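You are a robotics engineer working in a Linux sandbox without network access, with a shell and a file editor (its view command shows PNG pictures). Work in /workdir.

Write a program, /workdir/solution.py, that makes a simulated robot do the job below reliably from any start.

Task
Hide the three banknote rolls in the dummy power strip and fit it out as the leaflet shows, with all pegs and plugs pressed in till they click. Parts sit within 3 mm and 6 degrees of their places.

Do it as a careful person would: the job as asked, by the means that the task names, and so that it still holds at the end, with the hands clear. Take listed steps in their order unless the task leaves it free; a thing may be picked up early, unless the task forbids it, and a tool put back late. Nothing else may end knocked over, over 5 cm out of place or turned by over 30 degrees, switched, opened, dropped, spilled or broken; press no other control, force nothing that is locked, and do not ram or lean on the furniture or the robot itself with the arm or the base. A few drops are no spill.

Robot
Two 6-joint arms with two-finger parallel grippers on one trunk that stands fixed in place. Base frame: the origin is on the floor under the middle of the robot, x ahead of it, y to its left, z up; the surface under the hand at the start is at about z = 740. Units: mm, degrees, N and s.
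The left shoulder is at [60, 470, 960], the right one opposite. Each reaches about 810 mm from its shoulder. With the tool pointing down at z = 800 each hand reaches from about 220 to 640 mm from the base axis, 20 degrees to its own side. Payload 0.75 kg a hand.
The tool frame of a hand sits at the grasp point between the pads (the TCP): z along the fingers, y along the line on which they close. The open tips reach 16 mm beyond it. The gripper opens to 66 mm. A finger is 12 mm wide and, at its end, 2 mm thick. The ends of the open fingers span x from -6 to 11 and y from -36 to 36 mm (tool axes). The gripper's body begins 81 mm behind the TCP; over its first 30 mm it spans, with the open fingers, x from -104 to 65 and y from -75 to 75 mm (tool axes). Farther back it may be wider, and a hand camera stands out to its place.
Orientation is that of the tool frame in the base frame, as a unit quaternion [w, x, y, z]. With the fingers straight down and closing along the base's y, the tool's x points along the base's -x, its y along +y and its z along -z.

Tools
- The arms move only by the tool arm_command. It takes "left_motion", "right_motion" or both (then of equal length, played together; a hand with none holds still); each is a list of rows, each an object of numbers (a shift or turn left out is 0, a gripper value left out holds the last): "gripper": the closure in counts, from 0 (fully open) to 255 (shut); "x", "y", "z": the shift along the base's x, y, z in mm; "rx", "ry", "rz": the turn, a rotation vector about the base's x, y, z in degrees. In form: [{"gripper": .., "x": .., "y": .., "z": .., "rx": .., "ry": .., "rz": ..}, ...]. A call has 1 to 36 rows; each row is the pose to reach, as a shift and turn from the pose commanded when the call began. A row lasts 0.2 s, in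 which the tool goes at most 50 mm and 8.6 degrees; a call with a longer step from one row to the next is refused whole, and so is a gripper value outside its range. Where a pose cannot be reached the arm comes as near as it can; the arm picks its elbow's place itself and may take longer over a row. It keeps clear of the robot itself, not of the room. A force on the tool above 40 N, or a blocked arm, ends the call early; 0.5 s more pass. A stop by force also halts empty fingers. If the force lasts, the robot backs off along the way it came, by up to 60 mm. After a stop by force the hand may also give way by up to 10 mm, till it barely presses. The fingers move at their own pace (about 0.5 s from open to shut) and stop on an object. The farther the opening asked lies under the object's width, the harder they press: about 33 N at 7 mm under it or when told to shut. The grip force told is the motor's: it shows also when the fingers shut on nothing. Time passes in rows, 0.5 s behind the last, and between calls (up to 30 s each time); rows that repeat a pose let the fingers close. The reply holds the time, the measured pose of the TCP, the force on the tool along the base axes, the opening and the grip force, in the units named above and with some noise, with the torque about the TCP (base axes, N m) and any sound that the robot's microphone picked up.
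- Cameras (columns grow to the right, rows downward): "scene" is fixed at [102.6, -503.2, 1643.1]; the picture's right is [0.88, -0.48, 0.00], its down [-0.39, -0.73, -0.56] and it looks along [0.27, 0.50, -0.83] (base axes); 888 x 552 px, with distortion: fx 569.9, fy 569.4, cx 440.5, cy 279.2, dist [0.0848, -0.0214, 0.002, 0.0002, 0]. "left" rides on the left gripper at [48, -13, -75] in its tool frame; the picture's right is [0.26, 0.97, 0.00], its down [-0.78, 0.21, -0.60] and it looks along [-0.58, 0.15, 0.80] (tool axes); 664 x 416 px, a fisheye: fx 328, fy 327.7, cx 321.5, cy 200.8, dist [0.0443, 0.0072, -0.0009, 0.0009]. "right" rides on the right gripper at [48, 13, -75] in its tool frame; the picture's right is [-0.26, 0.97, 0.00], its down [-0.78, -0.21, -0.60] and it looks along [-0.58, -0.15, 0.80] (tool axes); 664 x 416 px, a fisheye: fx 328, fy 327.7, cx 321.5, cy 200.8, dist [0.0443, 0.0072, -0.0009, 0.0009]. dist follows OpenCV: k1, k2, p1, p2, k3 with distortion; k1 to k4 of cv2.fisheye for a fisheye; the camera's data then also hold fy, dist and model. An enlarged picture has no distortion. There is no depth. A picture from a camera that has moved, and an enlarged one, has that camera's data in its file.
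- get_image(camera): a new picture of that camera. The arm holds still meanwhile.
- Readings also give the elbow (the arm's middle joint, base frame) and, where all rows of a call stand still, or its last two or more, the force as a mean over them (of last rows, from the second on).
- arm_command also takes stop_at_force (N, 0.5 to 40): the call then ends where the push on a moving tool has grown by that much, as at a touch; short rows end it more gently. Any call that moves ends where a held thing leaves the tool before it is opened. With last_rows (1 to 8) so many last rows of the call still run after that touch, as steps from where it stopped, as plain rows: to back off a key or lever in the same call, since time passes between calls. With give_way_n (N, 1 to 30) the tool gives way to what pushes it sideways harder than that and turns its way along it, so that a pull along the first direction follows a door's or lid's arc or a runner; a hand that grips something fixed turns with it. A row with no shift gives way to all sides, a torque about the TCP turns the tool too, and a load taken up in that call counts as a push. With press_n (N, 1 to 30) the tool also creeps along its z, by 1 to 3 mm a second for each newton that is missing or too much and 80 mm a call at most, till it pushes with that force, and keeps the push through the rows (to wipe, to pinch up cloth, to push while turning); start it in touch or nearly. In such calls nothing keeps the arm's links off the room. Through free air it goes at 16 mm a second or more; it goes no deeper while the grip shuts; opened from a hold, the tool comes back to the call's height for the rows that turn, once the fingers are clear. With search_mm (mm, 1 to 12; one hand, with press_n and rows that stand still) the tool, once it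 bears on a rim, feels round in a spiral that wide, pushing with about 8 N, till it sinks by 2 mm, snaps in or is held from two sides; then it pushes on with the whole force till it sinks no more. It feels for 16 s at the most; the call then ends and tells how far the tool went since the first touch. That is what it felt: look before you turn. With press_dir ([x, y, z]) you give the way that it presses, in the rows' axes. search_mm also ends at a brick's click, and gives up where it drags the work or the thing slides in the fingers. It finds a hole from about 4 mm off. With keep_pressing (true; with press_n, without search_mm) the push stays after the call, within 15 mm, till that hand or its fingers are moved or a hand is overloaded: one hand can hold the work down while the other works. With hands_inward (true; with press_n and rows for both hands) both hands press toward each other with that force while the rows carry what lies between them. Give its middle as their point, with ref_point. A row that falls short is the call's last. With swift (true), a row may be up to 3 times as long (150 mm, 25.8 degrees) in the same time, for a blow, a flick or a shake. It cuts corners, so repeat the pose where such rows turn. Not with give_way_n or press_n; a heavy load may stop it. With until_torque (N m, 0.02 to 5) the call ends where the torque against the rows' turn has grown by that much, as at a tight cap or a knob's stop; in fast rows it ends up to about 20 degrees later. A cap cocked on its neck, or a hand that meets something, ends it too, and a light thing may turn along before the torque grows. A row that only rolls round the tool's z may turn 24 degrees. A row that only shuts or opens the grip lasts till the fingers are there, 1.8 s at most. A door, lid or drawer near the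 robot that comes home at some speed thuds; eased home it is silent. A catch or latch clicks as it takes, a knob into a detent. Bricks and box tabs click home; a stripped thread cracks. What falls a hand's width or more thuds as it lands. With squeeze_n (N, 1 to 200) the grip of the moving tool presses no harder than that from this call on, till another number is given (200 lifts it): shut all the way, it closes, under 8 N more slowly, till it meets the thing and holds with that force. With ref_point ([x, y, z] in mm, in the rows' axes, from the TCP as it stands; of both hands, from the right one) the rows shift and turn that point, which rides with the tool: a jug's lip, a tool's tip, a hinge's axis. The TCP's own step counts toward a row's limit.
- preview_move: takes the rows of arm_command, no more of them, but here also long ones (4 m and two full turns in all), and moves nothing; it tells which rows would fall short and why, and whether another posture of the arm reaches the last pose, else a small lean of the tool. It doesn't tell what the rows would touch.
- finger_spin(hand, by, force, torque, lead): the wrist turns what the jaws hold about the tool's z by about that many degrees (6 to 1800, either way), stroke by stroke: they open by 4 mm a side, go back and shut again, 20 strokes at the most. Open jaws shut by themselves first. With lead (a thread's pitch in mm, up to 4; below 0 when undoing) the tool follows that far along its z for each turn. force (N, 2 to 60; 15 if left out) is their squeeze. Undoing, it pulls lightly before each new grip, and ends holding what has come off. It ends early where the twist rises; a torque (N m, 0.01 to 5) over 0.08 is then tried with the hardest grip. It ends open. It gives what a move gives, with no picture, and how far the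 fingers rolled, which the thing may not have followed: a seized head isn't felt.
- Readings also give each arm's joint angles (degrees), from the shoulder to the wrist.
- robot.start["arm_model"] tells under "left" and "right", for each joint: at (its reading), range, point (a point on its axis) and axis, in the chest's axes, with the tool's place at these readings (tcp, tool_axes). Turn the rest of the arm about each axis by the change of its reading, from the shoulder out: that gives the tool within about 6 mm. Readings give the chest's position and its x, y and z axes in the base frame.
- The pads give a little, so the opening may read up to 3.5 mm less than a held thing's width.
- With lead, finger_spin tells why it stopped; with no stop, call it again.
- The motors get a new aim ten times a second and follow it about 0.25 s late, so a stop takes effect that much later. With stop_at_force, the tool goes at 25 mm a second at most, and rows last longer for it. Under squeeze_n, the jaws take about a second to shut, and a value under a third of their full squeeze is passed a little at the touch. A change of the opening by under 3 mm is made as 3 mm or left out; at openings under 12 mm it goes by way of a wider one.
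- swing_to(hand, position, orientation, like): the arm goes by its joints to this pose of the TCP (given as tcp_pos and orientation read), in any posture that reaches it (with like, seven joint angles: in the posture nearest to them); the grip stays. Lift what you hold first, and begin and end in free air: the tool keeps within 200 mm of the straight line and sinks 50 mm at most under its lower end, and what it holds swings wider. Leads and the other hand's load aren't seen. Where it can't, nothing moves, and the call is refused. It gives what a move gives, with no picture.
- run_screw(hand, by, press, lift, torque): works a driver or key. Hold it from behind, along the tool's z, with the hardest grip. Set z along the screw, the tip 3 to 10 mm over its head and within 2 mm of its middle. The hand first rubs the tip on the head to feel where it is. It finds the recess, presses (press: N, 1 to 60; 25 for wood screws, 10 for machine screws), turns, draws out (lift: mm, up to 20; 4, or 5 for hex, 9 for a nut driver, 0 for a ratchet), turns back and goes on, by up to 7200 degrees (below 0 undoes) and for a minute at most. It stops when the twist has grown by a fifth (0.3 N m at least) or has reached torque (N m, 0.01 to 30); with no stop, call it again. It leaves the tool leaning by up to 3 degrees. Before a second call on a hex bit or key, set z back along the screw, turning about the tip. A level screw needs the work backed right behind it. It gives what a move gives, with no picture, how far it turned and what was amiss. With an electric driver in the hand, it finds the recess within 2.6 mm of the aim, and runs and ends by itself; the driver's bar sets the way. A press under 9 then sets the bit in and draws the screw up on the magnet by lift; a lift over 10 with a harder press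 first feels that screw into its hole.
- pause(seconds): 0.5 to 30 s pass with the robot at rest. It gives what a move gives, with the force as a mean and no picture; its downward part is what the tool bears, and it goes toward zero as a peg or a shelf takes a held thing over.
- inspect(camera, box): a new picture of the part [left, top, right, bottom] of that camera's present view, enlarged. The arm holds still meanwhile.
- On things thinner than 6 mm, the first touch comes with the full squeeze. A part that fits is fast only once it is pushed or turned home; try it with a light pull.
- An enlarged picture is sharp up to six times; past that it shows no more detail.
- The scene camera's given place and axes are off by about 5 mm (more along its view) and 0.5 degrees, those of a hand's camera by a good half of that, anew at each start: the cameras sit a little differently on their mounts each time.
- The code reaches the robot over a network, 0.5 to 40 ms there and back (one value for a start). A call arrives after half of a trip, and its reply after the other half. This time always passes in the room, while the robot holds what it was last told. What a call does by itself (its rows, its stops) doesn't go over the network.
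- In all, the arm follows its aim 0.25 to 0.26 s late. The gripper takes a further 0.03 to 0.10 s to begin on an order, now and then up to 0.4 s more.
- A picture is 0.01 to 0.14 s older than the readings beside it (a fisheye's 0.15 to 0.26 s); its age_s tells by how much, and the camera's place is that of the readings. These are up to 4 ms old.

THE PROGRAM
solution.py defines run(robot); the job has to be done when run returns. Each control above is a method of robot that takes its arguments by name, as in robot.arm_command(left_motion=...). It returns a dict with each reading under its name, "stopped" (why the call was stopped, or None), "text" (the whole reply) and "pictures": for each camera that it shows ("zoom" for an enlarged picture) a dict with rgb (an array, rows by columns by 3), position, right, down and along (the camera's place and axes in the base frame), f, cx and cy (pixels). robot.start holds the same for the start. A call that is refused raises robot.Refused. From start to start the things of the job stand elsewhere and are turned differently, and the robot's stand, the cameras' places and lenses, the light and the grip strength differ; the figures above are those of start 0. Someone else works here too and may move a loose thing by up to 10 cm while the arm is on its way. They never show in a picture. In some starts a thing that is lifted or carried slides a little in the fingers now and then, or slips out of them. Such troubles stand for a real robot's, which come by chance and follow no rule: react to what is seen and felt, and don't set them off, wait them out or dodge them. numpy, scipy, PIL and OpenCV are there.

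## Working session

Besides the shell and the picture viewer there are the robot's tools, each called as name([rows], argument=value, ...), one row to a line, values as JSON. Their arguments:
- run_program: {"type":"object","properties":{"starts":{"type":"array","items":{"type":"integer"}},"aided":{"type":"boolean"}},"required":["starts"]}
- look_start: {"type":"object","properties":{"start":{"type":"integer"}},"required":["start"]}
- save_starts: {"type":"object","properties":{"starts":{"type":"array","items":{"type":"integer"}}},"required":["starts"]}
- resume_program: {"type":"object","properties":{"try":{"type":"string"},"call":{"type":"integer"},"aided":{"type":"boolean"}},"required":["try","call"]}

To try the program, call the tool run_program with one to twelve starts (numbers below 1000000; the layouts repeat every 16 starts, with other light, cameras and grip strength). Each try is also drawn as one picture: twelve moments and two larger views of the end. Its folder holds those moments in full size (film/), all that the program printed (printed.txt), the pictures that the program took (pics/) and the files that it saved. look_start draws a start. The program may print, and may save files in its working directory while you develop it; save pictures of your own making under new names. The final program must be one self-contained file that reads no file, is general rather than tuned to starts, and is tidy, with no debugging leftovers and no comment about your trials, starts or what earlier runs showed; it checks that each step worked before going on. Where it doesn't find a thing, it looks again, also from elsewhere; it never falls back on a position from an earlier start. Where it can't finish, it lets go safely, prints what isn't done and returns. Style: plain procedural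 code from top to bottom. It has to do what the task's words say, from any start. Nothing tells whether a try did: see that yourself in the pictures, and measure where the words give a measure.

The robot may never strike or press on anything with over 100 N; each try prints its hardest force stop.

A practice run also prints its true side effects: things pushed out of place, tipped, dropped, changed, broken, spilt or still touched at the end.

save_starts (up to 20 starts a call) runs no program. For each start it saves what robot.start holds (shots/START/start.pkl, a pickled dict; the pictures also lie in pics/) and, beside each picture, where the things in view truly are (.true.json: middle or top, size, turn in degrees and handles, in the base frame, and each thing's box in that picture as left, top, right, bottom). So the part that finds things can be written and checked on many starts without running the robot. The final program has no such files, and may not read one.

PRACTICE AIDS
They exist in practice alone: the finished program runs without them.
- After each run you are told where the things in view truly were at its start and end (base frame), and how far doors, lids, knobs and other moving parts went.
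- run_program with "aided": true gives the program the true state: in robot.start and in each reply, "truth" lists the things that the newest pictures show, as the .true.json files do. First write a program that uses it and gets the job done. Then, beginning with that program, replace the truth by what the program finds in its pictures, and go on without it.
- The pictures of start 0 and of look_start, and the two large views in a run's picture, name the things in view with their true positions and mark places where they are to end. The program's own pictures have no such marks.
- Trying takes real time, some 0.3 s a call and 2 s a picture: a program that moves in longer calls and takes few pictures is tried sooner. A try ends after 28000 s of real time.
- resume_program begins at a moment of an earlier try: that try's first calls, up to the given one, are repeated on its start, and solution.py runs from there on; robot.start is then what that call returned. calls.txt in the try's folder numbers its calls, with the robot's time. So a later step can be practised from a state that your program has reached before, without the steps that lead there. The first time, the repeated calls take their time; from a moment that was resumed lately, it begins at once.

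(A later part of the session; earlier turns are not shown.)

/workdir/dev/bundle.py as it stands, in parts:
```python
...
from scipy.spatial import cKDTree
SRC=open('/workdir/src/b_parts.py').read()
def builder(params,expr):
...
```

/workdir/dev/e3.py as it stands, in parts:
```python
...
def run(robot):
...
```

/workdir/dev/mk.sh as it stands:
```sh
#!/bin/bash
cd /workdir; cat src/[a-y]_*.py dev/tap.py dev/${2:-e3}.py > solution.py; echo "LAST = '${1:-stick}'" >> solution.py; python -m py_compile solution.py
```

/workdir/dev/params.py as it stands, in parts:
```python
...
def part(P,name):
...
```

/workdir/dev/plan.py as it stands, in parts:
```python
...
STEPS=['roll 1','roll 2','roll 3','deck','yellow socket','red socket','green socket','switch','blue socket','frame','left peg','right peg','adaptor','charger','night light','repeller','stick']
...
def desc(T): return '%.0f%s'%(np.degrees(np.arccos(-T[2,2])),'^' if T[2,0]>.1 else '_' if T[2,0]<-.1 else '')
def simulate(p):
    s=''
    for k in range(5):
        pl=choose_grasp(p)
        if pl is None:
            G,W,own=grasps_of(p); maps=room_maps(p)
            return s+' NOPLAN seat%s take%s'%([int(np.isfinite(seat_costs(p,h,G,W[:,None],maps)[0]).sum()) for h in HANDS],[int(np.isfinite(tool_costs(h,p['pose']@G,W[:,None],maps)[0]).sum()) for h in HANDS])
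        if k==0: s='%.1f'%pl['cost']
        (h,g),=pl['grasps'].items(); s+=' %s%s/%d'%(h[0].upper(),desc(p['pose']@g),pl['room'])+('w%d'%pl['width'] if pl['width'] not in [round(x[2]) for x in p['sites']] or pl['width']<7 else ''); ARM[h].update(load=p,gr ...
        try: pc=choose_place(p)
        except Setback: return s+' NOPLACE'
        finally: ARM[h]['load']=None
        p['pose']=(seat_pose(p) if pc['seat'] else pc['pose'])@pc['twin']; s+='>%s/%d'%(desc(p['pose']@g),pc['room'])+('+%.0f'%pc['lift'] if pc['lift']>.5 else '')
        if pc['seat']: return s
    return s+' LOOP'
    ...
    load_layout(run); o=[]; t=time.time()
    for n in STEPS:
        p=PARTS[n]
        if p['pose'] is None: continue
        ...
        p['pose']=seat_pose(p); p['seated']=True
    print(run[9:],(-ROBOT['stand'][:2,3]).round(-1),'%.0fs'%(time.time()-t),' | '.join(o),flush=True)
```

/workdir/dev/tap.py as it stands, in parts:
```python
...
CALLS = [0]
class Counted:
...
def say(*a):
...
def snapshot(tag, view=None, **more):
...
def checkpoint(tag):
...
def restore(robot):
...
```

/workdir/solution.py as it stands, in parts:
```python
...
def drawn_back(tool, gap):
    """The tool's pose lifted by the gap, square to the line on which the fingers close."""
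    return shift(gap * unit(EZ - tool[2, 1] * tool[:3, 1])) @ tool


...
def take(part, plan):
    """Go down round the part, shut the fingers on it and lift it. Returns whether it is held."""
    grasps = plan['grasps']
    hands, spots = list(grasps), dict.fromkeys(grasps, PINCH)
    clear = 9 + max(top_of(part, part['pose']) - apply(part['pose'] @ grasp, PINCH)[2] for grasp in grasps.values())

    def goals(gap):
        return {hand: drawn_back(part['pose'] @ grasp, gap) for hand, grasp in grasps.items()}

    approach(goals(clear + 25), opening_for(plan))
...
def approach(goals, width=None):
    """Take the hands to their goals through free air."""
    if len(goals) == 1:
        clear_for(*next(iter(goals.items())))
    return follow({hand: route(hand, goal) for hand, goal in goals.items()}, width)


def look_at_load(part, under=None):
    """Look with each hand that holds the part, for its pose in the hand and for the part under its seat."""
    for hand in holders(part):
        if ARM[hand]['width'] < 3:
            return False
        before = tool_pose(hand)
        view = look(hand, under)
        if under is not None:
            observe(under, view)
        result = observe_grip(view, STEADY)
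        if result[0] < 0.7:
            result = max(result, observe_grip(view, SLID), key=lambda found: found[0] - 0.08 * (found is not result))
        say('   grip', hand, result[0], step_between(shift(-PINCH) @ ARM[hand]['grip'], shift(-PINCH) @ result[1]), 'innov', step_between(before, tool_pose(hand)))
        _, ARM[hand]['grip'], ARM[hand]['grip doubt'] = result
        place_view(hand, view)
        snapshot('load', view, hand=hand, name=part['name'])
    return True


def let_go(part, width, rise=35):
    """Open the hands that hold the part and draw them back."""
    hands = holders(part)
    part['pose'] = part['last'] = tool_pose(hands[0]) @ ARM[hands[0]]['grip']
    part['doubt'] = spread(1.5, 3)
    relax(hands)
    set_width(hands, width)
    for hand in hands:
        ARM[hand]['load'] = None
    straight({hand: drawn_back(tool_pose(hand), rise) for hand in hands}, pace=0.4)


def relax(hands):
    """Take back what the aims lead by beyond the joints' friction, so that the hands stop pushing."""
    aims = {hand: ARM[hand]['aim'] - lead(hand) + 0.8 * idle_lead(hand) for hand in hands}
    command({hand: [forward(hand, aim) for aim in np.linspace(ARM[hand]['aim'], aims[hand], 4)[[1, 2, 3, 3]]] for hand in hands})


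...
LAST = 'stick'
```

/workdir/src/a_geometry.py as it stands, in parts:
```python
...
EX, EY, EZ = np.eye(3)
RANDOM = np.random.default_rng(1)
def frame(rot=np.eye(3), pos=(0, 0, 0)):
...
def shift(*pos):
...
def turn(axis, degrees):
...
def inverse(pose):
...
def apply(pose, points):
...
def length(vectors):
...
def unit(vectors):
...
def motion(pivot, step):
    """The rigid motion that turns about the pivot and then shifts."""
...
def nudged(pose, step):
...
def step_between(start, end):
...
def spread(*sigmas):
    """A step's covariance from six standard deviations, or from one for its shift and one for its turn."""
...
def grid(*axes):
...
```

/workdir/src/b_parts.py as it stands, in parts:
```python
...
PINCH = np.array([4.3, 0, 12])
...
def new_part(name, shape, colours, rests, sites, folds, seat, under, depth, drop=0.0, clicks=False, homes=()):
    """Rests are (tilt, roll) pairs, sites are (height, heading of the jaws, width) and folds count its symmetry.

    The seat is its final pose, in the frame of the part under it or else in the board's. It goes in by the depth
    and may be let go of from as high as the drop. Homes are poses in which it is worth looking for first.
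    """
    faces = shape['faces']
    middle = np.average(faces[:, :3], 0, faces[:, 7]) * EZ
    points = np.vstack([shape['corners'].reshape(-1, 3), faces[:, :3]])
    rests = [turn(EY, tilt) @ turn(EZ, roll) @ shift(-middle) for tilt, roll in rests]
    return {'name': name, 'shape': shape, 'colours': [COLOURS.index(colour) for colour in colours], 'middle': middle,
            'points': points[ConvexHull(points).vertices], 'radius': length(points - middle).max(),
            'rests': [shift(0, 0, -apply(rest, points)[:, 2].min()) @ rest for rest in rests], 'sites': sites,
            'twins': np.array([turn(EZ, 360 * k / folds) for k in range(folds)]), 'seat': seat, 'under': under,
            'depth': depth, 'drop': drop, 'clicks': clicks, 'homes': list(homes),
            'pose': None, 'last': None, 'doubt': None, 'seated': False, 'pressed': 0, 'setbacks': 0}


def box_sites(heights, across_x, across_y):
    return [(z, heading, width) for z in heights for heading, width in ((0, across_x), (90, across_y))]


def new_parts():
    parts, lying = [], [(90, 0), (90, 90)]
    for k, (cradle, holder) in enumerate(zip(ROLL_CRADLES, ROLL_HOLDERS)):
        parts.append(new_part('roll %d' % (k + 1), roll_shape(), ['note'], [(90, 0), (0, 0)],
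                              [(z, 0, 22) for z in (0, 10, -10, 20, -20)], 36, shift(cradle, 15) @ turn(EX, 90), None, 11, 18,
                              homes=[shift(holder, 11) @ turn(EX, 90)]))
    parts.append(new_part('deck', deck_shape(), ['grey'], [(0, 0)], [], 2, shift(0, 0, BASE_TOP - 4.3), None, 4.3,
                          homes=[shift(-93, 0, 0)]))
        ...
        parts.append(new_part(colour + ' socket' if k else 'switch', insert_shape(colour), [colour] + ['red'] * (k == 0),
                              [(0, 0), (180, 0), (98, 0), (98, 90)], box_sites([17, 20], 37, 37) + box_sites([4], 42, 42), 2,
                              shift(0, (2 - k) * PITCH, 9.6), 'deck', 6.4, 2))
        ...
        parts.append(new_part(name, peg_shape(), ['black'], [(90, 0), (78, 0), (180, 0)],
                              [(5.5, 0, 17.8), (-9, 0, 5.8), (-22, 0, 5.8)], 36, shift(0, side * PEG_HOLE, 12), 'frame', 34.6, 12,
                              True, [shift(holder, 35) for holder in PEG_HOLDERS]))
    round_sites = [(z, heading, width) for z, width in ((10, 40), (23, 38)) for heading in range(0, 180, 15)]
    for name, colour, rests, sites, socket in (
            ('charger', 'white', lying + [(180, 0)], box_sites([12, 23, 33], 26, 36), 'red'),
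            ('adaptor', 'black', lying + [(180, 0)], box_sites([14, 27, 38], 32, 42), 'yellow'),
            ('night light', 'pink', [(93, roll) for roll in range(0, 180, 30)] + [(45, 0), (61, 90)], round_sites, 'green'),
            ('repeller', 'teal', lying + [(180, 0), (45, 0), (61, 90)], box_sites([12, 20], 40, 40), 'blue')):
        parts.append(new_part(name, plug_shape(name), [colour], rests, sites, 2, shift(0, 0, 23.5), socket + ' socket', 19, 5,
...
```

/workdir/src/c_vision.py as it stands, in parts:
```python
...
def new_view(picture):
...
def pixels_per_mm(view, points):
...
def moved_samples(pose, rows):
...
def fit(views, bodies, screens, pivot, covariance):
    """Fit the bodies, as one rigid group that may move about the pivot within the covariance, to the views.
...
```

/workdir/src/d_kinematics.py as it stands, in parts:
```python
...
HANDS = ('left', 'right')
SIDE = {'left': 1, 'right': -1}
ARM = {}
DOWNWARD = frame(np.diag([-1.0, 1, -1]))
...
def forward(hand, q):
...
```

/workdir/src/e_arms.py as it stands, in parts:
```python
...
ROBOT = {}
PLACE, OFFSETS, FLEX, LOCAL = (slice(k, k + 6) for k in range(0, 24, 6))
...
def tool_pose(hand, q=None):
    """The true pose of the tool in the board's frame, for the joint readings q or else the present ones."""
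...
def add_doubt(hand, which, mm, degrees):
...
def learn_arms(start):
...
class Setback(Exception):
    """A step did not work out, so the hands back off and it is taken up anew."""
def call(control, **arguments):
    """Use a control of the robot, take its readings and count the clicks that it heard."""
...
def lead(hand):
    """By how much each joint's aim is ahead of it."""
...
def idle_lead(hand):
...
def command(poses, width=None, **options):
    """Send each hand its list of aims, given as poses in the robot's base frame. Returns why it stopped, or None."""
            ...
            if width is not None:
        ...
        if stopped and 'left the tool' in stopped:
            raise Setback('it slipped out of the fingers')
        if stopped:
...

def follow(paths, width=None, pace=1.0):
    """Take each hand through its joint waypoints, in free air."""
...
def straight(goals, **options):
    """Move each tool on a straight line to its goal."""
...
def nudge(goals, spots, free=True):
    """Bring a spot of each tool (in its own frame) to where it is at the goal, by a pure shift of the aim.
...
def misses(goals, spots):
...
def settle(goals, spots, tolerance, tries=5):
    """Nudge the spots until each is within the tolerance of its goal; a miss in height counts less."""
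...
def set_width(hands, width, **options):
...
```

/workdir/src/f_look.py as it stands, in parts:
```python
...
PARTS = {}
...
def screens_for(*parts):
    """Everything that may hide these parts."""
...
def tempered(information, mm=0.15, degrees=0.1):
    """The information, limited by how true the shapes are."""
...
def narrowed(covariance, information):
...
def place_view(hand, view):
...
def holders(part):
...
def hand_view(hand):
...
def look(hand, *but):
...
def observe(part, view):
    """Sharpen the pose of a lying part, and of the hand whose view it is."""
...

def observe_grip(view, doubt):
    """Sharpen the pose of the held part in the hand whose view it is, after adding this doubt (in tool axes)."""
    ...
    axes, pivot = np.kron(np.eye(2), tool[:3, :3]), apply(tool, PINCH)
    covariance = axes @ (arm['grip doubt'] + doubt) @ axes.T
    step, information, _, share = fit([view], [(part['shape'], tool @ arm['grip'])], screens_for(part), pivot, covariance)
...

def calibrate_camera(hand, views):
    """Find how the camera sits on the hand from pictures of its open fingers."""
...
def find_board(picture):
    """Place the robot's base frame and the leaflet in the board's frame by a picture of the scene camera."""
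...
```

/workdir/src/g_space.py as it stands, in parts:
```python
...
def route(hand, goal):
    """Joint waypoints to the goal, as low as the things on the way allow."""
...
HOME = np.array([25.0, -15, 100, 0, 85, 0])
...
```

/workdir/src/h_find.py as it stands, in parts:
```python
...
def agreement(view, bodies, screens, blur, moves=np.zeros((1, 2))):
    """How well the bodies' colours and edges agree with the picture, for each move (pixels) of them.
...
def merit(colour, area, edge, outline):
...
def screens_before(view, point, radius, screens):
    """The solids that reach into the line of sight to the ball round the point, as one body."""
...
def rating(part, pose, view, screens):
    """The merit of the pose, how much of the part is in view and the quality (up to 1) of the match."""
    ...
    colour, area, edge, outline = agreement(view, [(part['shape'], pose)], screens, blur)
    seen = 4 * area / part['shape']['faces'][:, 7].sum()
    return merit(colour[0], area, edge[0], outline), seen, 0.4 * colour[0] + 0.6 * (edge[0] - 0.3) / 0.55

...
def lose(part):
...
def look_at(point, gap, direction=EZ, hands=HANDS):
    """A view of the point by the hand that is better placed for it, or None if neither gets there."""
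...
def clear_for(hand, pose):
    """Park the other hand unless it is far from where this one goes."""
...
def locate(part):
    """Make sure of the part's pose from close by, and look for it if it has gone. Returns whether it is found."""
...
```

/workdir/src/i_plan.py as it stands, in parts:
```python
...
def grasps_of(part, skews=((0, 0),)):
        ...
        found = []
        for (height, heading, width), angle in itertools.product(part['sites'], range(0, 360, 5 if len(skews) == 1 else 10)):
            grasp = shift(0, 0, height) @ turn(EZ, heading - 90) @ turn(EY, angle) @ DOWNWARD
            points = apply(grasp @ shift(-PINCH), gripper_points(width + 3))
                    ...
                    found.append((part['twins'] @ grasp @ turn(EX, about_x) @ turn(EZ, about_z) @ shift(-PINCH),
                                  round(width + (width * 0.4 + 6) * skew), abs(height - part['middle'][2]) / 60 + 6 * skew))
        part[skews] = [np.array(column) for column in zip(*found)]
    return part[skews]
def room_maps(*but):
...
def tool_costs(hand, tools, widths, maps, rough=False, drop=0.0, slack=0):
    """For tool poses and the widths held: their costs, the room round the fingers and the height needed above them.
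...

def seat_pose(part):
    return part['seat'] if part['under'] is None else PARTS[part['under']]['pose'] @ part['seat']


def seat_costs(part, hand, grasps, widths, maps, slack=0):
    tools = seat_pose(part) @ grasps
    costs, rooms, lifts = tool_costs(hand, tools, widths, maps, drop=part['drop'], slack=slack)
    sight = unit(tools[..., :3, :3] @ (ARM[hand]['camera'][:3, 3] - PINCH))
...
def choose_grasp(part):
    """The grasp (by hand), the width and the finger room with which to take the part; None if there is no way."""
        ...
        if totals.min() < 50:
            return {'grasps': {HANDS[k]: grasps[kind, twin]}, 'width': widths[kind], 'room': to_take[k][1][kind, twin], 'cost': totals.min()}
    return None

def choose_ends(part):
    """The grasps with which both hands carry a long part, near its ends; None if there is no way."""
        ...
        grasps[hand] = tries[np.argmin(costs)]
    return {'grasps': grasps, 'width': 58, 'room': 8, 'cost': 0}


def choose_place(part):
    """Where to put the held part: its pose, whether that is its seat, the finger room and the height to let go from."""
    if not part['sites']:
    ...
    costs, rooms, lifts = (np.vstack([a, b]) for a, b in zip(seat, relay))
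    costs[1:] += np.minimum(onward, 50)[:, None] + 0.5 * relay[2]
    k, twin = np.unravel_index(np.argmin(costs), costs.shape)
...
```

View /workdir/dev/v.png

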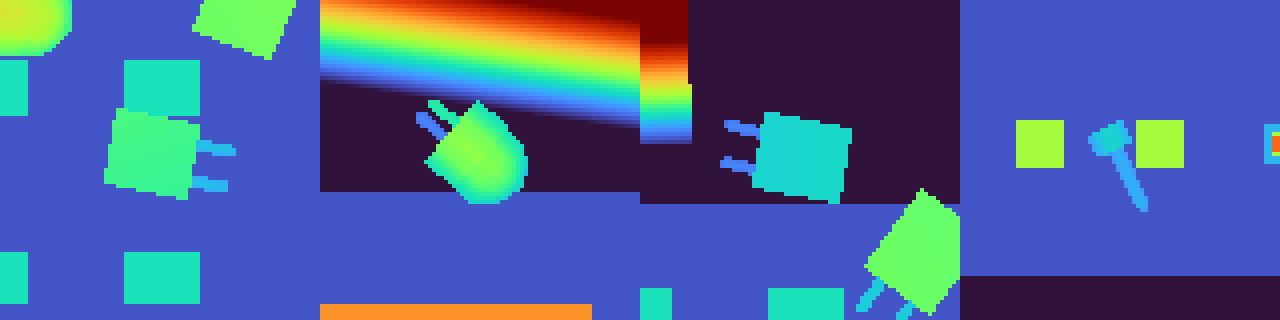

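```bash
cd /workdir; cat > dev/ed.py <<'E'
def sub(f,a,b,n=1):
    f='/workdir/'+f; s=open(f).read(); assert a in s,(f,a); open(f,'w').write(s.replace(a,b) if n==0 else s.replace(a,b,n))
def cut(f,a,b,new):
    f='/workdir/'+f; s=open(f).read(); i=s.index(a); j=s.index(b,i) if b else len(s); open(f,'w').write(s[:i]+new+s[j:])
E
cd dev; python - <<'E'
from ed import *
f='src/b_parts.py'
sub(f,"sites are (height, heading of the jaws, width)","sites are (height, line of the jaws, width)")
cut(f,"def box_sites","def new_parts",'''def box_sites(heights, across_x, across_y, tall=None):
    """Sites across the sides at these heights, and from end to end where the height is given."""
    ends = [(tall / 2, EZ, tall), (tall / 2, -EZ, tall)] if tall else []
    return [(z, line, width) for z in heights for line, width in ((EX, across_x), (EY, across_y))] + ends


''')
sub(f,"[(z, 0, 22) for z","[(z, EY, 22) for z")
sub(f,"box_sites([4], 42, 42)","box_sites([4], 42, 42, 23.5)")
sub(f,"[(5.5, 0, 17.8), (-9, 0, 5.8), (-22, 0, 5.8)]","[(5.5, EY, 17.8), (-9, EY, 5.8), (-22, EY, 5.8)]")
sub(f,"[(z, heading, width) for z, width in ((10, 40), (23, 38)) for heading in range(0, 180, 15)]","[(z, turn(EZ, heading)[:3, 0], width) for z, width in ((10, 40), (23, 38)) for heading in range(0, 180, 15)]")
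sub(f,"[12, 23, 33], 26, 36)","[12, 23, 33], 26, 36, 42)"); sub(f,"[14, 27, 38], 32, 42)","[14, 27, 38], 32, 42, 48)"); sub(f,"[12, 20], 40, 40)","[12, 20], 40, 40, 30)")
f='src/i_plan.py'
sub(f,"for (height, heading, width), angle","for (height, line, width), angle")
sub(f,"grasp = shift(0, 0, height) @ turn(EZ, heading - 90) @ turn(EY, angle) @ DOWNWARD","""sideways = unit(np.cross(line, EX if line[2] else EZ))
            grasp = frame(np.c_[sideways, line, np.cross(sideways, line)], height * EZ) @ turn(EY, angle)""")
sub(f,"round(width + (width * 0.4 + 6) * skew), abs(height - part['middle'][2]) / 60 + 6 * skew))","round(width + (width * 0.4 + 6) * skew),\n                                  abs(height - part['middle'][2]) / 60 + abs(line[2]) + 6 * skew))")
cut(f,"def seat_pose","def seat_costs",'''def seat_pose(part):
    """Where the part belongs, going by the true pose of the part under it once that is seated."""
    under = PARTS.get(part['under'])
    return part['seat'] if under is None else (under['pose'] if under['seated'] else seat_pose(under)) @ part['seat']


''')
sub(f,"def choose_place(part):\n","def choose_place(part, due):\n")
sub(f,"    costs[1:] +=","    costs[0] += 0 if due else np.inf\n    costs[1:] +=")
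open('/workdir/'+f,'a').write('''

def cost_after(part, earlier):
    """The cost of taking and seating the part once the earlier parts are in their seats."""
    if part['pose'] is None:
        return 0
    poses = [other['pose'] for other in earlier]
    for other in earlier:
        other['pose'] = other['pose'] if other['seated'] else seat_pose(other)
    plan = choose_grasp(part)
    for other, pose in zip(earlier, poses):
        other['pose'] = pose
    return 100 if plan is None else plan['cost']


def best_order(row):
    """The order in which the parts of a row of seats are least in each other's way."""
    costs, totals = {}, {}
    for order in itertools.permutations(range(len(row))):
        keys = [(k, tuple(j for j in (k - 1, k + 1) if j in order[:n])) for n, k in enumerate(order)]
        for k, beside in set(keys) - set(costs):
            costs[k, beside] = cost_after(row[k], [row[j] for j in beside])
        totals[order] = sum(costs[key] for key in keys)
    return [row[k] for k in min(totals, key=totals.get)]
''')
sub('dev/plan.py',"choose_place(p)","choose_place(p,due)"); sub('dev/plan.py',"def simulate(p):","def simulate(p,due=True):"); sub('dev/plan.py',"if pc['seat']: return s","if pc['seat'] or not due: return s")
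cut('dev/plan.py',"    for n in STEPS:\n","    print(run[9:]",'''    def do(n,due=True):
        p=PARTS[n]
        if p['pose'] is not None and p['sites']:
            s=simulate(p,due)
            if len(sys.argv)>2 or not due or 'NO' in s or 'LOOP' in s or ('w' in s and 'w6' not in s) or s.count('>')>2 or '/0' in s: o.append(n.replace(' socket','').replace(' ','')[:6]+' '+s)
        if due: p['pose']=seat_pose(p); p['seated']=True
    for n in STEPS[:3]: do(n)
    for n in STEPS[10:16]:
        if cost_after(PARTS[n],[PARTS[m] for m in STEPS[3:12] if m!=n])>=100: o.append('EARLY'); do(n,False)
    do('deck')
    for grp in (['switch','red socket','yellow socket','green socket','blue socket'],['frame'],['left peg'],['right peg'],['charger','adaptor','night light','repeller'],['stick']):
        g=best_order([PARTS[n] for n in grp]) if len(grp)>1 else [PARTS[grp[0]]]
        if len(g)>1: o.append(''.join(p['name'][0] for p in g))
        for p in g: do(p['name'])
''')
E
export OMP_NUM_THREADS=1 OPENBLAS_NUM_THREADS=1; (python plan.py 0,9,1,10,11,13,14 > p1.txt 2>&1 &  python plan.py 15,2,3,4,5,6,7 > p2.txt 2>&1; wait); cat p1.txt p2.txt
```

```text
0 [470.   0.] 34s rsgyb | cnar
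1 [520.  50.] 30s syrbg | leftpe 6.2 R30_/0w6>30_/8 L50_/8>40^/8+1 | cnar
9 [570. 100.] 27s syrbg | rnac | nightl 6.3 R39^/0>36^/8 L53_/8>40^/8
10 [580.   0.] 29s EARLY | nightl 5.8 R44_/4>48_/4 | syrbg | leftpe 5.4 R10/0>0/8 L40_/8>50^/8+1 | canr
11 [540.  50.] 30s syrbg | cnar
13 [510.   0.] 29s rsbgy | leftpe 5.8 R31^/0w6>30^/8 L30_/8>60^/8+1 | canr
14 [580.   0.] 29s yrsbg | cnar
2 [480. 100.] 32s rsygb | rightp 5.5 R10/0w6>5/8 R50_/8>40^/8+1 | canr
3 [570.   0.] 27s sybgr | canr | adapto 3.8 R35_/8>55^/0+1
4 [580.  -0.] 24s syrbg | leftpe 3.6 R14^/2w24>10^/8 L40_/8>50^/8+1 | cnar
5 [530.  50.] 30s srgyb | canr
6 [520.  50.] 33s syrbg | cnar
7 [540.  50.] 30s rsybg | acnr
15 [530.  50.] 30s rsybg | canr
```

```bash
cd /workdir; cat > src/j_handle.py <<'E'


# ---------------------------------------------------------------- taking a part
# Long parts are carried by both hands. Each hand keeps its own estimate (grip) of the part's pose in it.

STEADY = spread(0.1, 0.05, 0.1, 0.1, 0.2, 0.1)
SLID = spread(2.5, 0.5, 2.5, 2, 7, 2)


def drawn_back(tool, gap):
    """The tool's pose lifted by the gap, square to the line on which the fingers close."""
    return shift(gap * unit(EZ - tool[2, 1] * tool[:3, 1])) @ tool


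def opening_for(width, room):
    return np.clip(width + max(4, room + 2), 13, 66)


def approach(goals, width=None):
    """Take the hands to their goals through free air."""
    if len(goals) == 1:
        clear_for(*next(iter(goals.items())))
    follow({hand: route(hand, goal) for hand, goal in goals.items()}, width)


def watch(part, hands):
    """Sharpen the pose of a lying part with each hand's camera, and make sure that it is still there."""
    for hand in hands:
        view = look(hand, part)
        observe(part, view)
        _, seen, quality = rating(part, part['pose'], view, screens_for(part))
        snapshot('watch', view, hand=hand, name=part['name'])
        say('   there', part['name'], seen, quality)
        if seen > 0.25 and quality < 0.4:
            lose(part)
            raise Setback('it is not where it was')


def take(part, plan):
    """Go down round the part, shut the fingers on it and lift it."""
    grasps, opening = plan['grasps'], opening_for(plan['width'], plan['room'])
    spots = dict.fromkeys(grasps, PINCH)
    clear = 9 + apply(part['pose'], part['points'])[:, 2].max() - min(apply(part['pose'] @ grasp, PINCH)[2] for grasp in grasps.values())

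    def goals(gap):
        return {hand: drawn_back(part['pose'] @ grasp, gap) for hand, grasp in grasps.items()}

    approach(goals(clear + 25), opening)
    watch(part, grasps)
    straight(goals(clear))
    settle(goals(clear), spots, 0.8, 3)
    watch(part, grasps)
    settle(goals(clear), spots, 0.6, 3)
    straight(goals(3), pace=0.4)
    miss = settle(goals(0), spots, 0.6)
    say('   miss', miss, [step_between(tool_pose(h), g) for h, g in goals(0).items()])
    if miss > 2:
        raise Setback('the fingers did not get round it')
    grips = {hand: inverse(tool_pose(hand)) @ part['pose'] for hand in grasps}
    set_width(grasps, 0, squeeze_n=12 if part['name'].startswith('roll') else 200)
    say('   widths', [ARM[hand]['width'] for hand in grasps], plan['width'])
    if any(abs(ARM[hand]['width'] + 1 - plan['width']) > 4 + 0.05 * plan['width'] for hand in grasps):
        set_width(grasps, opening)
        raise Setback('the fingers did not shut on it as planned')
    for hand, grasp in grasps.items():
        error = step_between(frame(), shift(-PINCH) @ grips[hand] @ grasp @ shift(PINCH))
        ARM[hand].update({'load': part, 'grip': motion(PINCH, error * (1, 0, 1, 0.5, 1, 0.3)) @ inverse(grasp),
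                          'grip doubt': spread(0.8, 0.4, 0.8, 2, 2.5, 2) * (1 + 10 * plan['skew'])})
    part.update(seated=False, pressed=0)
    straight({hand: shift(0, 0, max(25, part['depth'] + 10)) @ tool_pose(hand) for hand in grasps}, pace=0.5)
    look_at_load(part)


def fit_grip(view, grip, doubt):
    """Fit the held part, from this grip and doubt (in tool axes). Returns its merit, quality, grip and doubt."""
    part, tool = ARM[view['camera']]['load'], tool_pose(view['camera'])
    axes, pivot, screens = np.kron(np.eye(2), tool[:3, :3]), apply(tool, PINCH), screens_for(part)
    covariance = axes @ doubt @ axes.T
    step, information, _, _ = fit([view], [(part['shape'], tool @ grip)], screens, pivot, covariance)
    pose = motion(pivot, step) @ tool @ grip
    worth, _, quality = rating(part, pose, view, screens)
    return worth, quality, inverse(tool) @ pose, axes.T @ narrowed(covariance, tempered(information, 0.2, 0.3)) @ axes


def slid_grips(view):
    """The grips to which the held part has most likely slid between the pads."""
    arm, tool = ARM[view['camera']], tool_pose(view['camera'])
    part, pinch = arm['load'], apply(tool, PINCH)
    screens, view = screens_before(view, pinch, part['radius'] + 30, screens_for(part)), dict(view, screens=[])
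    grips = [motion(PINCH, np.r_[x, 0, z, 0, angle, 0]) @ arm['grip']
             for x, z, angle in grid(range(-20, 21, 5), range(-5, 21, 5), range(-30, 31, 15) if part['sites'] else [0])]
    merits = [merit(*agreement(view, [(part['shape'], tool @ grip)], screens, 2 * pixels_per_mm(view, pinch)))[0] for grip in grips]
    return [grips[k] for k in np.argsort(merits)[-5:]]


def look_at_load(part, under=None):
    """Look with each hand that holds the part, for its pose in the hand and for the part under its seat.

    Returns how far (mm) its pose in the hands has changed.
    """
    changes = []
    for hand in holders(part):
        arm, before = ARM[hand], tool_pose(hand)
        if arm['width'] < 2.5:
            raise Setback('it slipped out of the fingers')
        view = look(hand, under)
        best = steady = fit_grip(view, arm['grip'], arm['grip doubt'] + STEADY)
        if steady[1] < 0.8:
            slid = max((fit_grip(view, grip, SLID) for grip in [arm['grip']] + slid_grips(view)), key=lambda found: found[0])
            best = slid if slid[0] > steady[0] and slid[1] > steady[1] + 0.08 else steady
        changes.append(length(apply(best[2], part['points']) - apply(arm['grip'], part['points'])).max())
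        say('   grip', hand, steady[1], best[1], step_between(shift(-PINCH) @ arm['grip'], shift(-PINCH) @ best[2]), 'innov', step_between(before, tool_pose(hand)))
        arm['grip'], arm['grip doubt'] = best[2:]
        place_view(hand, view)
        if under is not None:
            observe(under, view)
        snapshot('load', view, hand=hand, name=part['name'])
    return max(changes)


def relax(hands):
    """Take back what the aims lead by beyond the joints' friction, so that the hands stop pushing."""
    aims = {hand: ARM[hand]['aim'] - lead(hand) + 0.8 * idle_lead(hand) for hand in hands}
    command({hand: [forward(hand, aim) for aim in np.linspace(ARM[hand]['aim'], aims[hand], 4)[[1, 2, 3, 3]]] for hand in hands})


def let_go(part, room):
    """Open the hands that hold the part and draw them back."""
    hands = holders(part)
    part['pose'] = part['last'] = tool_pose(hands[0]) @ ARM[hands[0]]['grip']
    part['doubt'] = spread(1.5, 3)
    relax(hands)
    for hand in hands:
        ARM[hand]['load'] = None
    set_width(hands, opening_for(ARM[hands[0]]['width'] + 1, room))
    straight({hand: drawn_back(tool_pose(hand), 35) for hand in hands}, pace=0.4)


# ---------------------------------------------------------------- putting it in its place
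# The hands steer the lowest point of the part, as that is what has to find its way in.


def place_goals(part, place, gap, aside=(0, 0)):
    pose = shift(aside, gap) @ (seat_pose(part) if place['seat'] else place['pose']) @ place['twin']
    return {hand: pose @ inverse(ARM[hand]['grip']) for hand in holders(part)}


def lead_spots(part, place):
    """For each hand, the point that it steers, in the tool's frame."""
    spots = {}
    for hand in holders(part):
        grip = ARM[hand]['grip']
        if not part['sites']:
            point = apply(inverse(grip), PINCH) * EY
        elif place['seat'] and part['under']:
            point = part['points'][:, 2].min() * EZ
        else:
            point = part['middle']
        spots[hand] = apply(grip, point)
    return spots


def height_over(part, place):
    say('     over', misses(place_goals(part, place, 0), lead_spots(part, place)))
    return misses(place_goals(part, place, 0), lead_spots(part, place))[:, 2].max()


def check_load(part, place):
    if look_at_load(part, PARTS.get(part['under']) if place['seat'] else None) > 5:
        raise Setback('it slid in the fingers')


def hover(part, place, depth):
    """Carry the held part to just above its place."""
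    goals = place_goals(part, place, depth + 30)
    if len(goals) == 1:
        approach(goals)
    else:
        rise = max(0, 80 - part['pose'][2, 3])
        straight({hand: shift(0, 0, rise) @ tool_pose(hand) for hand in goals}, pace=0.6)
        straight(place_goals(part, place, 80 - seat_pose(part)[2, 3]), pace=0.6)
    check_load(part, place)
    straight(place_goals(part, place, depth + 12), pace=0.5)
    settle(place_goals(part, place, depth + 12), lead_spots(part, place), 0.6, 3)
    check_load(part, place)
    settle(place_goals(part, place, depth + 4), lead_spots(part, place), 0.5, 3)


def enter(part, place):
    """Feel the part into the mouth of its seat, looking again and trying a little aside when it lands on the rim."""
    depth = part['depth']
    for attempt in range(9):
        if attempt % 3 < 2:
            check_load(part, place)
        aside = RANDOM.normal(size=2) * 0.15 * min(attempt, 4)
        miss = settle(place_goals(part, place, depth + 1.2, aside), lead_spots(part, place), 0.25, 6)
        say('   settle', attempt, miss, aside)
        for gap in depth - np.array([0.5, 2.5, 4.5, 5.5]):
            nudge(place_goals(part, place, gap, aside), lead_spots(part, place), False)
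            if height_over(part, place) < depth - 2.8:
                return
    raise Setback('it does not go into its seat')


def sink(part, place):
    """Lower the part until it is down, or as far as the fingers have room."""
    floor = place['lift']
    for gap in np.r_[np.arange(height_over(part, place) - 6, floor, -6), floor - 1, floor - 1]:
        nudge(place_goals(part, place, gap), lead_spots(part, place), False)
        height_over(part, place)


def push(part, hand):
    """Push straight down with the hand, harder and harder, until the part clicks."""
    clicks = ROBOT['clicks']
    for force in PUSHES:
        stopped = command({hand: [forward(hand, ARM[hand]['aim'])] * 10}, press_n=force, press_dir=[0, 0, -1], **PUSH_OPTIONS)
        say('   push', force, stopped, apply(tool_pose(hand), PINCH), ROBOT['clicks'] - clicks)
        if ROBOT['clicks'] > clicks:
            break
    part['pressed'] += 2 if ROBOT['clicks'] > clicks else 1
    for side in HANDS:
        add_doubt(side, PLACE, 1, 0.1)


PUSHES = (12, 20, 28)
PUSH_OPTIONS = dict(give_way_n=4)


def put(part, due):
    """Put the held part in its seat if it is due and the grip allows that, else down on the way.

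    Returns whether it went to its seat.
    """
    place, clicks = choose_place(part, due), ROBOT['clicks']
    say('   place', place['seat'], place['room'], place['lift'], place['cost'])
    hover(part, place, part['depth'] if place['seat'] else 0)
    if place['seat'] and not part['name'].startswith('roll'):
        enter(part, place)
    else:
        check_load(part, place)
        settle(place_goals(part, place, max(place['lift'], part['depth'] * place['seat']) + 1.5), lead_spots(part, place), 0.5, 4)
    sink(part, place)
    if place['seat'] and part['clicks']:
        if ROBOT['clicks'] > clicks:
            part['pressed'] = 2
        elif place['lift'] < 0.3:
            push(part, holders(part)[0])
            height_over(part, place)
    let_go(part, place['room'])
    return place['seat']


def press_home(part):
    """Press on the part's top with the fingertips. Returns the hand that did it."""
    top, maps = part['points'][:, 2].max() * EZ, room_maps(part)
    width = 14.0 if part['under'].endswith('socket') else 0.0
    tilts, yaws = grid(range(-55, 56, 5), range(0, 360, 15)).T
    tips = np.c_[PINCH[0] - np.clip(tilts, -5, 5), 0 * tilts, 16 + 0 * tilts]
    tools = np.array([turn(EZ, yaw) @ turn(EY, tilt) @ DOWNWARD @ shift(-tip) for tilt, yaw, tip in zip(tilts, yaws, tips)])
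    costs = np.array([tool_costs(hand, shift(apply(seat_pose(part), top)) @ tools, np.array(width), maps)[0] for hand in HANDS])
    k, best = np.unravel_index(np.argmin(costs + np.abs(tilts) / 40), costs.shape)
    if costs[k, best] == np.inf:
        raise Setback('no hand can press on it')
    hand, spots = HANDS[k], {HANDS[k]: tips[best]}
    say('   thumb', hand, tilts[best], yaws[best], costs[k, best])

    def goals(gap):
        return {hand: shift(apply(part['pose'], top) + gap * EZ) @ tools[best]}

    approach(goals(30), 45)
    watch(part, [hand])
    say('   stands', off_seat(part))
    straight(goals(10), width=width, pace=0.5)
    for gap in (5, 2):
        settle(goals(gap), spots, 0.7, 3)
    nudge(goals(-1), spots, False)
    say('   touch', misses(goals(0), spots))
    push(part, hand)
    say('   after', misses(goals(0), spots))
    part['pose'][2, 3] = max(seat_pose(part)[2, 3], apply(tool_pose(hand), spots[hand])[2] - top[2])
    part['doubt'] = spread(1.5, 2)
    relax([hand])
    straight({hand: shift(0, 0, 35) @ tool_pose(hand)}, pace=0.5)
    set_width([hand], 50)
    return hand
E
cat > src/k_job.py <<'E'


# ---------------------------------------------------------------- the job


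def off_seat(part):
    """The step from the part's seat to its pose, in the nearest of its look-alike turns."""
    twins = list(part['twins']) + [turn(EX, 180) @ twin for twin in part['twins'] if part['name'].startswith('roll')]
    return min((step_between(seat_pose(part), part['pose'] @ twin) for twin in twins), key=lambda step: length(step[3:]))


def in_mouth(part):
    """Whether the part stands in its seat, if not yet all the way down."""
    off = off_seat(part)
    return length(off[:2]) < 3.5 and off[2] < part['depth'] - 2 and length(off[3:]) < 12


def judge_seat(part):
    """Mark the part as seated if it is seen down in its seat and has been pressed home where it needs that."""
    off = off_seat(part)
    say('   off seat', off, part['pressed'])
    if in_mouth(part) and (part['pressed'] >= 2 and off[2] < 4 if part['clicks'] else off[2] < 2.2 and length(off[3:5]) < 4):
        part['pose'] = part['last'] = nudged(seat_pose(part), np.clip(off, -0.6, 0.6) * (1, 1, 0, 0, 0, 1) * bool(part['sites']))
        part.update(seated=True, doubt=spread(0.5, 0.5, 0.2, 0.2, 0.2, 0.8 if part['sites'] else 0.15))


def back_off(part):
    """After a setback, take stock of what the hands hold and lift them clear."""
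    hands = holders(part)
    set_width([], 0) if False else None
    call('arm_command', **{hand + '_motion': [{}] * 4 for hand in HANDS})
    if any(ARM[hand]['width'] < 2.5 for hand in hands):
        part['pose'] = tool_pose(hands[0]) @ ARM[hands[0]]['grip']
        for hand in hands:
            ARM[hand]['load'] = None
        set_width(hands, 66)
        lose(part)
    low = [hand for hand in HANDS if tool_pose(hand)[2, 3] < 150]
    if low:
        straight({hand: drawn_back(tool_pose(hand), 30) for hand in low}, pace=0.5)


def advance(part, due):
    """One round of work on the part: find it, then take it and put it down or press it home. Returns whether that is all."""
    if not holders(part):
        if not locate(part):
            raise Setback('it is not to be seen')
        if due:
            judge_seat(part)
        if part['seated']:
            return True
        if part['clicks'] and due and in_mouth(part) and part['pressed'] < 4:
            watch(part, [press_home(part)])
            judge_seat(part)
            return part['seated']
        plan = choose_grasp(part) if part['sites'] else choose_ends(part)
        if plan is None:
            raise Setback('there is no way to take it')
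        say('   plan', plan['cost'], plan['room'], plan['width'], [(h, (part['pose'] @ g)[:3, 2]) for h, g in plan['grasps'].items()], part['pose'][:3, 3])
        take(part, plan)
    hands = holders(part)
    if put(part, due):
        if part['name'].startswith('roll'):
            part['pose'] = seat_pose(part)
        watch(part, hands)
        judge_seat(part)
    return part['seated'] or not due


def work_on(part, due=True, rounds=10):
    """Bring the part to its seat, or only to a better place if it is not due yet. Returns whether that worked."""
    trouble = None
    for _ in range(rounds):
        say(part['name'], _, ROBOT['clock'])
        try:
            if trouble:
                back_off(part)
            trouble = None
            if advance(part, due):
                return True
        except Setback as setback:
            say('   SETBACK', setback)
            print('%s: %s' % (part['name'], setback))
            trouble = setback
            part['setbacks'] += 1
    return False


def begin(robot):
    ROBOT.update(api=robot, clicks=0)
    PARTS.update(new_parts())
    learn_arms(robot.start)
    say('board', find_board(robot.start['pictures']['scene']), ROBOT['stand'][:3, 3])
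    for hand in HANDS:
        first = new_view(robot.start['pictures'][hand])
        follow({hand: [HOME]})
        say('calib', calibrate_camera(hand, [first, hand_view(hand)]))
    say('board', find_board(robot.get_image(camera='scene')['pictures']['scene']), ROBOT['stand'][:3, 3])
    for hand in HANDS:
        view = look_at(np.array([-30, SIDE[hand] * 110, 15.0]), 150, hands=[hand])
        snapshot('first', view, hand=hand)
E
cd dev; python - <<'E'
from ed import *
sub('src/k_job.py',"    set_width([], 0) if False else None\n","")
cut('src/f_look.py','def observe_grip','def calibrate_camera','')
f='src/i_plan.py'
sub(f,"'room': to_take[k][1][kind, twin], 'cost': totals.min()}","'room': to_take[k][1][kind, twin],\n                    'skew': len(own) != len(holding['left']), 'cost': totals.min()}")
sub(f,"'room': 8, 'cost': 0}","'room': 8, 'skew': False, 'cost': 0}")
f='src/h_find.py'
sub(f,"    seen = 4 * area / part['shape']['faces'][:, 7].sum()\n","""    faces = moved_samples(pose, part['shape']['faces'])
    seen = area / np.sum(faces[:, 7] * np.sum(unit(view['pose'][:3, 3] - faces[:, :3]) * faces[:, 3:6], 1).clip(1e-3))
""")
E
cat > e6.py <<'E'


def run(robot):
    robot = Counted(robot)
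    restore(robot)
    for p in PARTS.values():
        if p['seated']:
            p['pose'] = seat_pose(p); p['doubt'] = spread(0.5, 0.5, 0.2, 0.2, 0.2, 0.8 if p['sites'] else 0.15)
    raw = robot.robot
    class Loud:
        Refused = raw.Refused
        def __getattr__(self, name):
            def f(**kw):
                r = getattr(raw, name)(**kw)
                if 'press_n' in kw: say('TEXT', {k: v for k, v in kw.items() if 'motion' not in k}, ' | '.join(l for l in r['text'].split('\n') if not any(w in l for w in ('orientation', 'joint ang', 'elbow', 'chest', 'grasp_f'))), list(r.keys()) if CALLS[0] % 50 == 0 else '')
                return r
            return f
    robot.robot = Loud()
    for name in LAST.split(','):
        checkpoint(name)
        say('RESULT', name, work_on(PARTS[name], rounds=5))
    checkpoint('end')
E
./mk.sh 'left peg,charger,stick' e6
```

```text
(no output)
```

resume_program(try="015_start1", call=540, aided=true)

```text
start 1: the program crashed; ended at 1866 s after 455 calls; force stops 1, the hardest at 40 N; side effects: strip usb is still touched; picture: runs/017_start1/film.png
truly, at the start (base frame, mm): blue banknote roll middle [568.0, 295.0, 759.0], turned 0.0 degrees; blue banknote roll middle [508.0, 295.0, 759.0], turned 0.0 degrees; blue banknote roll middle [448.0, 295.0, 759.0], turned 0.0 degrees; socket deck middle [435.0, 50.0, 756.0], turned -90.0 degrees; switch insert middle [379.0, 258.0, 762.0], turned -140.0 degrees; red socket insert middle [430.0, 447.0, 760.0], turned 122.0 degrees; yellow socket insert middle [526.0, 404.0, 760.0], turned 122.0 degrees; green socket insert middle [324.0, 381.0, 760.0], turned -32.0 degrees; blue socket insert middle [395.0, 375.0, 760.0], turned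 81.0 degrees; face frame middle [343.0, 50.0, 754.0], turned -90.0 degrees; locking peg middle [345.0, -233.0, 757.0], turned 116.0 degrees; locking peg middle [412.0, -331.0, 757.0], turned -136.0 degrees; phone charger middle [664.0, -281.0, 753.0], turned -97.0 degrees; mains adaptor middle [506.0, -205.0, 764.0], turned -35.0 degrees; night light middle [589.0, -151.0, 768.0], turned -11.0 degrees; mosquito repeller middle [491.0, -341.0, 768.0], turned -82.0 degrees
truly, at the end (base frame, mm): socket deck middle [528.0, 49.0, 782.0], turned -90.0 degrees; switch insert middle [527.0, 156.0, 797.0], turned 90.0 degrees; red socket insert middle [528.0, 103.0, 795.0], turned -90.0 degrees; yellow socket insert middle [528.0, 48.0, 795.0], turned -90.0 degrees; green socket insert middle [528.0, -6.0, 795.0], turned 90.0 degrees; blue socket insert middle [528.0, -60.0, 795.0], turned 90.0 degrees; face frame middle [528.0, 49.0, 796.0], turned -90.0 degrees; locking peg middle [345.0, -233.0, 755.0], turned 166.0 degrees; locking peg middle [381.0, -327.0, 755.0], turned -34.0 degrees; phone charger middle [528.0, 101.0, 824.0], turned 90.0 degrees; mains adaptor middle [507.0, -205.0, 764.0], turned -35.0 degrees; night light middle [590.0, -149.0, 769.0], turned 64.0 degrees; mosquito repeller middle [492.0, -341.0, 768.0], turned -41.0 degrees; usb lamp middle [530.0, 100.0, 909.0], turned -89.0 degrees; dummy power strip middle [528.0, 49.0, 763.0], turned -90.0 degrees; brown parts board middle [453.0, 50.0, 761.0], turned -90.0 degrees
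left peg: the fingers did not shut on it as planned
left peg: the fingers did not shut on it as planned
left peg: the fingers did not shut on it as planned
left peg: the fingers did not shut on it as planned
left peg: the fingers did not shut on it as planned
charger: it is not to be seen
charger: it is not to be seen
stick: it is not to be seen
Traceback (most recent call last):
  File "solution.py", line 2160, in run
    say('RESULT', name, work_on(PARTS[name], rounds=5))
                        ~~~~~~~^^^^^^^^^^^^^^^^^^^^^^^
  File "solution.py", line 2051, in work_on
    if advance(part, due):
       ~~~~~~~^^^^^^^^^^^
  File "solution.py", line 2034, in advance
    if put(part, due):
       ~~~^^^^^^^^^^^
  File "solution.py", line 1924, in put
    hover(part, place, part['depth'] if place['seat'] else 0)
    ~~~~~^^^^^^^^^^^^^^^^^^^^^^^^^^^^^^^^^^^^^^^^^^^^^^^^^^^^
  File "solution.py", line 1869, in hover
    check_load(part, place)
    ~~~~~~~~~~^^^^^^^^^^^^^
  File "solution.py", line 1856, in check_load
    if look_at_load(part, PARTS.get(part['under']) if place['seat'] else None) > 5:
       ~~~~~~~~~~~~^^^^^^^^^^^^^^^^^^^^^^^^^^^^^^^^^^^^^^^^^^^^^^^^^^^^^^^^^^^
  File "solution.py", line 1803, in look_at_load
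    observe(under, view)
    ~~~~~~~^^^^^^^^^^^^^
  File "solution.py", line 1094, in observe
    hand, pivot = view['camera'], part['pose'][:3, 3]
                                  ~~~~~~~~~~~~^^^^^^^
TypeError: 'NoneType' object is not subscriptable
```

```bash
cd /workdir; grep -v "  over" runs/017_start1/log.txt | cut -c1-330 | awk 'NR<18 || /===/{f=0} NR<18{print} /=== .*charger/{f=1} f' | grep -v "settle\|there" | head -60; grep -A12 TEXT runs/017_start1/log.txt | grep "over" | head
```

```text
restored 540 0.2 0.0
=== #541 left peg clock 849.5 cpu 0.52
left peg 0 849.5
   off seat [-108.18 -537.22  -44.93   66.82   60.82    3.65] 0
   plan 3.51 8 6 [('right', ([-0.,  0., -1.]))] [-108.18 -389.12    8.77]
   miss 0.52 [([ 0.08,  0.39,  0.4 ,  0.17, -0.77, -0.08])]
   widths [0.0] 6
   SETBACK the fingers did not shut on it as planned
left peg 1 955.2
   off seat [ -90.44 -509.92  -44.44   38.48   68.31    1.01] 0
   plan 3.75 8 6 [('right', ([ 0.32, -0.18, -0.93]))] [ -90.44 -361.82    9.26]
   miss 0.14 [([ 0.  , -0.01, -0.16,  0.34, -0.49, -0.  ])]
   widths [0.0] 6
=== #646 charger clock 1053.8 cpu 24.6
charger 0 1053.8
   off seat [ 146.96 -386.25  -53.71   -5.72  -89.54   -5.94] 0
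   plan 3.32 8 36 [('right', ([ 0.33, -0.04, -0.94]))] [ 146.96 -332.25    5.09]
   miss 0.52 [([-0.57, -0.1 ,  0.77,  0.45, -0.57,  0.18])]
   widths [35.1] 36
   grip right 0.86 0.86 [-0.33  0.1   0.89 -0.31  1.05  0.15] innov [-0.26 -0.2   0.13 -0.03  0.04  0.02]
   place False 8 0.0 2.99
   grip right 0.64 0.93 [ 1.75  0.07  2.38  0.78  4.4  -0.53] innov [ 0.22 -0.46 -0.56  0.05  0.27  0.23]
   grip right 0.85 0.85 [ 0.02 -0.01 -0.01  0.04  0.12  0.  ] innov [ 0.47 -0.1  -0.18  0.01  0.09  0.08]
   grip right 0.77 0.77 [0.02 0.   0.   0.01 0.09 0.01] innov [ 0.15 -0.07 -0.28  0.01 -0.01 -0.05]
charger 1 1098.3
   off seat [-121.25 -103.79  -46.06    0.51  -89.66    0.33] 0
   plan 1.26 8 36 [('left', ([ 0.7 ,  0.01, -0.71]))] [-121.25  -49.79   12.74]
   miss 0.57 [([-0.37,  0.37, -0.77, -0.02, -0.3 ,  0.37])]
   widths [35.1] 36
   grip left 0.71 0.71 [ 0.03 -0.58 -0.02  0.76 -0.04  0.5 ] innov [-0.07  0.08  0.49  0.03 -0.21 -0.03]
   place True 8 0.0 0.59
   grip left 1.01 1.01 [-0.07 -0.01  0.06  0.21 -0.05  0.05] innov [-1.82 -0.03 -0.85  0.14 -0.52 -0.12]
   grip left 1.0 1.0 [-0.03  0.02  0.01  0.03 -0.03 -0.01] innov [-0.31 -0.23 -0.02  0.01 -0.15 -0.03]
   grip left 0.98 0.98 [-0.02 -0.    0.01  0.03 -0.03  0.  ] innov [-0.16  0.03 -0.04  0.05 -0.07 -0.06]
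TEXT {'press_n': 12, 'press_dir': [0, 0, -1], 'give_way_n': 4} clock: 1170.7 | left_tcp_pos: [514.1, 102.8, 838.5] | left_ft_force: [-3.8, 1.8, 15.9] | left_mean force: [-2.66, 0.54, 14.41] | left_moment: [0.51, 0.05, 0.45] | left_grip_width: 35.1 | right_tcp_pos: [341.0, -336.1, 1101.3] | right_ft_force: [2.0, 0.8, 0.3] | right
   push 12 None [ 1.57 52.74 86.33] 0
TEXT {'press_n': 20, 'press_dir': [0, 0, -1], 'give_way_n': 4} clock: 1173.2 | left_tcp_pos: [516.2, 102.4, 836.9] | left_ft_force: [-12.3, 8.2, 24.6] | left_mean force: [-9.9, 7.38, 21.81] | left_moment: [0.79, -0.06, 0.61] | left_grip_width: 35.1 | right_tcp_pos: [341.0, -336.1, 1101.3] | right_ft_force: [1.7, 1.5, 0.0] | righ
   push 20 None [ 3.96 52.04 85.1 ] 0
TEXT {'press_n': 28, 'press_dir': [0, 0, -1], 'give_way_n': 4} clock: 1175.6 | left_tcp_pos: [519.4, 102.6, 837.4] | left_ft_force: [-2.8, 0.4, 3.8] | left_mean force: [-14.36, 11.45, 30.04] | left_moment: [-0.03, 0.13, -0.06] | left_grip_width: 35.1 | right_tcp_pos: [341.0, -336.2, 1101.4] | right_ft_force: [1.1, 0.6, 1.9] | ri
      #717 arm_command stopped in row 10 (left hand): the force on the tool passed its limit at 40 N (the readings are from after the stop); the commanded pose is now the measured one []
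   push 28 stopped in row 10 (left hand): the force on the tool passed its limit at 40 N (the readings are from after the stop); the commanded pose is now the measured one [ 7.51 51.86 86.16] 0
   off seat [ 7.65 -2.29  4.1  -3.31 -9.55  0.27] 1
charger 2 1181.8
   off seat [ 6.5  -2.29  4.09 -3.25 -8.38  0.93] 1
   plan 0.53 8 36 [('left', ([ 0.32, -0.05, -0.95]))] [ 6.49 51.75 62.86]
   miss 0.32 [([-0.4 ,  0.21, -0.48, -0.48, -0.61,  0.31])]
   widths [35.1] 36
   grip left 0.62 0.86 [ 4.93  0.55 -1.98 -1.05  7.07  0.59] innov [-0.27 -0.73  0.23  0.01  0.04 -0.03]
   place True 8 0.0 0.37
   grip left 0.82 0.82 [-0.01  0.04  0.06 -0.07 -0.01 -0.03] innov [-0.21 -0.3  -0.21 -0.04 -0.06 -0.  ]
   grip left 0.88 0.88 [-0.01  0.03 -0.01 -0.05 -0.03 -0.02] innov [ 0.18 -0.81  0.76 -0.01 -0.02  0.  ]
   grip left 0.88 0.88 [-0.01  0.01 -0.   -0.03 -0.03 -0.01] innov [-0.03 -0.4   0.02  0.04 -0.03 -0.03]
TEXT {'press_n': 12, 'press_dir': [0, 0, -1], 'give_way_n': 4} clock: 1249.2 | left_tcp_pos: [533.1, 100.5, 847.1] | left_ft_force: [-4.3, 4.1, 14.3] | left_mean force: [-4.33, 4.02, 13.31] | left_moment: [0.55, 0.54, 0.05] | left_grip_width: 35.1 | right_tcp_pos: [341.1, -336.2, 1101.4] | right_ft_force: [0.2, 0.2, 0.2] | right
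   push 12 None [ 7.02 52.12 85.53] 0
TEXT {'press_n': 20, 'press_dir': [0, 0, -1], 'give_way_n': 4} clock: 1251.7 | left_tcp_pos: [535.1, 99.9, 846.7] | left_ft_force: [-5.1, 3.4, 21.2] | left_mean force: [-3.14, 2.72, 20.42] | left_moment: [0.85, 0.54, 0.09] | left_grip_width: 35.1 | right_tcp_pos: [341.1, -336.2, 1101.5] | right_ft_force: [0.2, -0.2, -0.3] | righ
   push 20 None [ 9.17 51.46 85.05] 0
TEXT {'press_n': 28, 'press_dir': [0, 0, -1], 'give_way_n': 4} clock: 1254.2 | left_tcp_pos: [540.7, 99.2, 846.9] | left_ft_force: [-1.5, 2.4, 30.7] | left_mean force: [-1.5, 2.2, 27.95] | left_moment: [0.98, 0.74, 0.11] | left_grip_width: 35.1 | right_tcp_pos: [341.1, -336.2, 1101.5] | right_ft_force: [-1.0, 0.8, 0.3] | right_m
   push 28 None [14.97 50.64 85.08] 0
   off seat [12.54 -3.71  1.47 -0.33 -4.43 -0.71] 1
charger 3 1259.3
     over [[11.36 -3.34  4.76]]
     over [[14.26 -3.88  3.41]]
```

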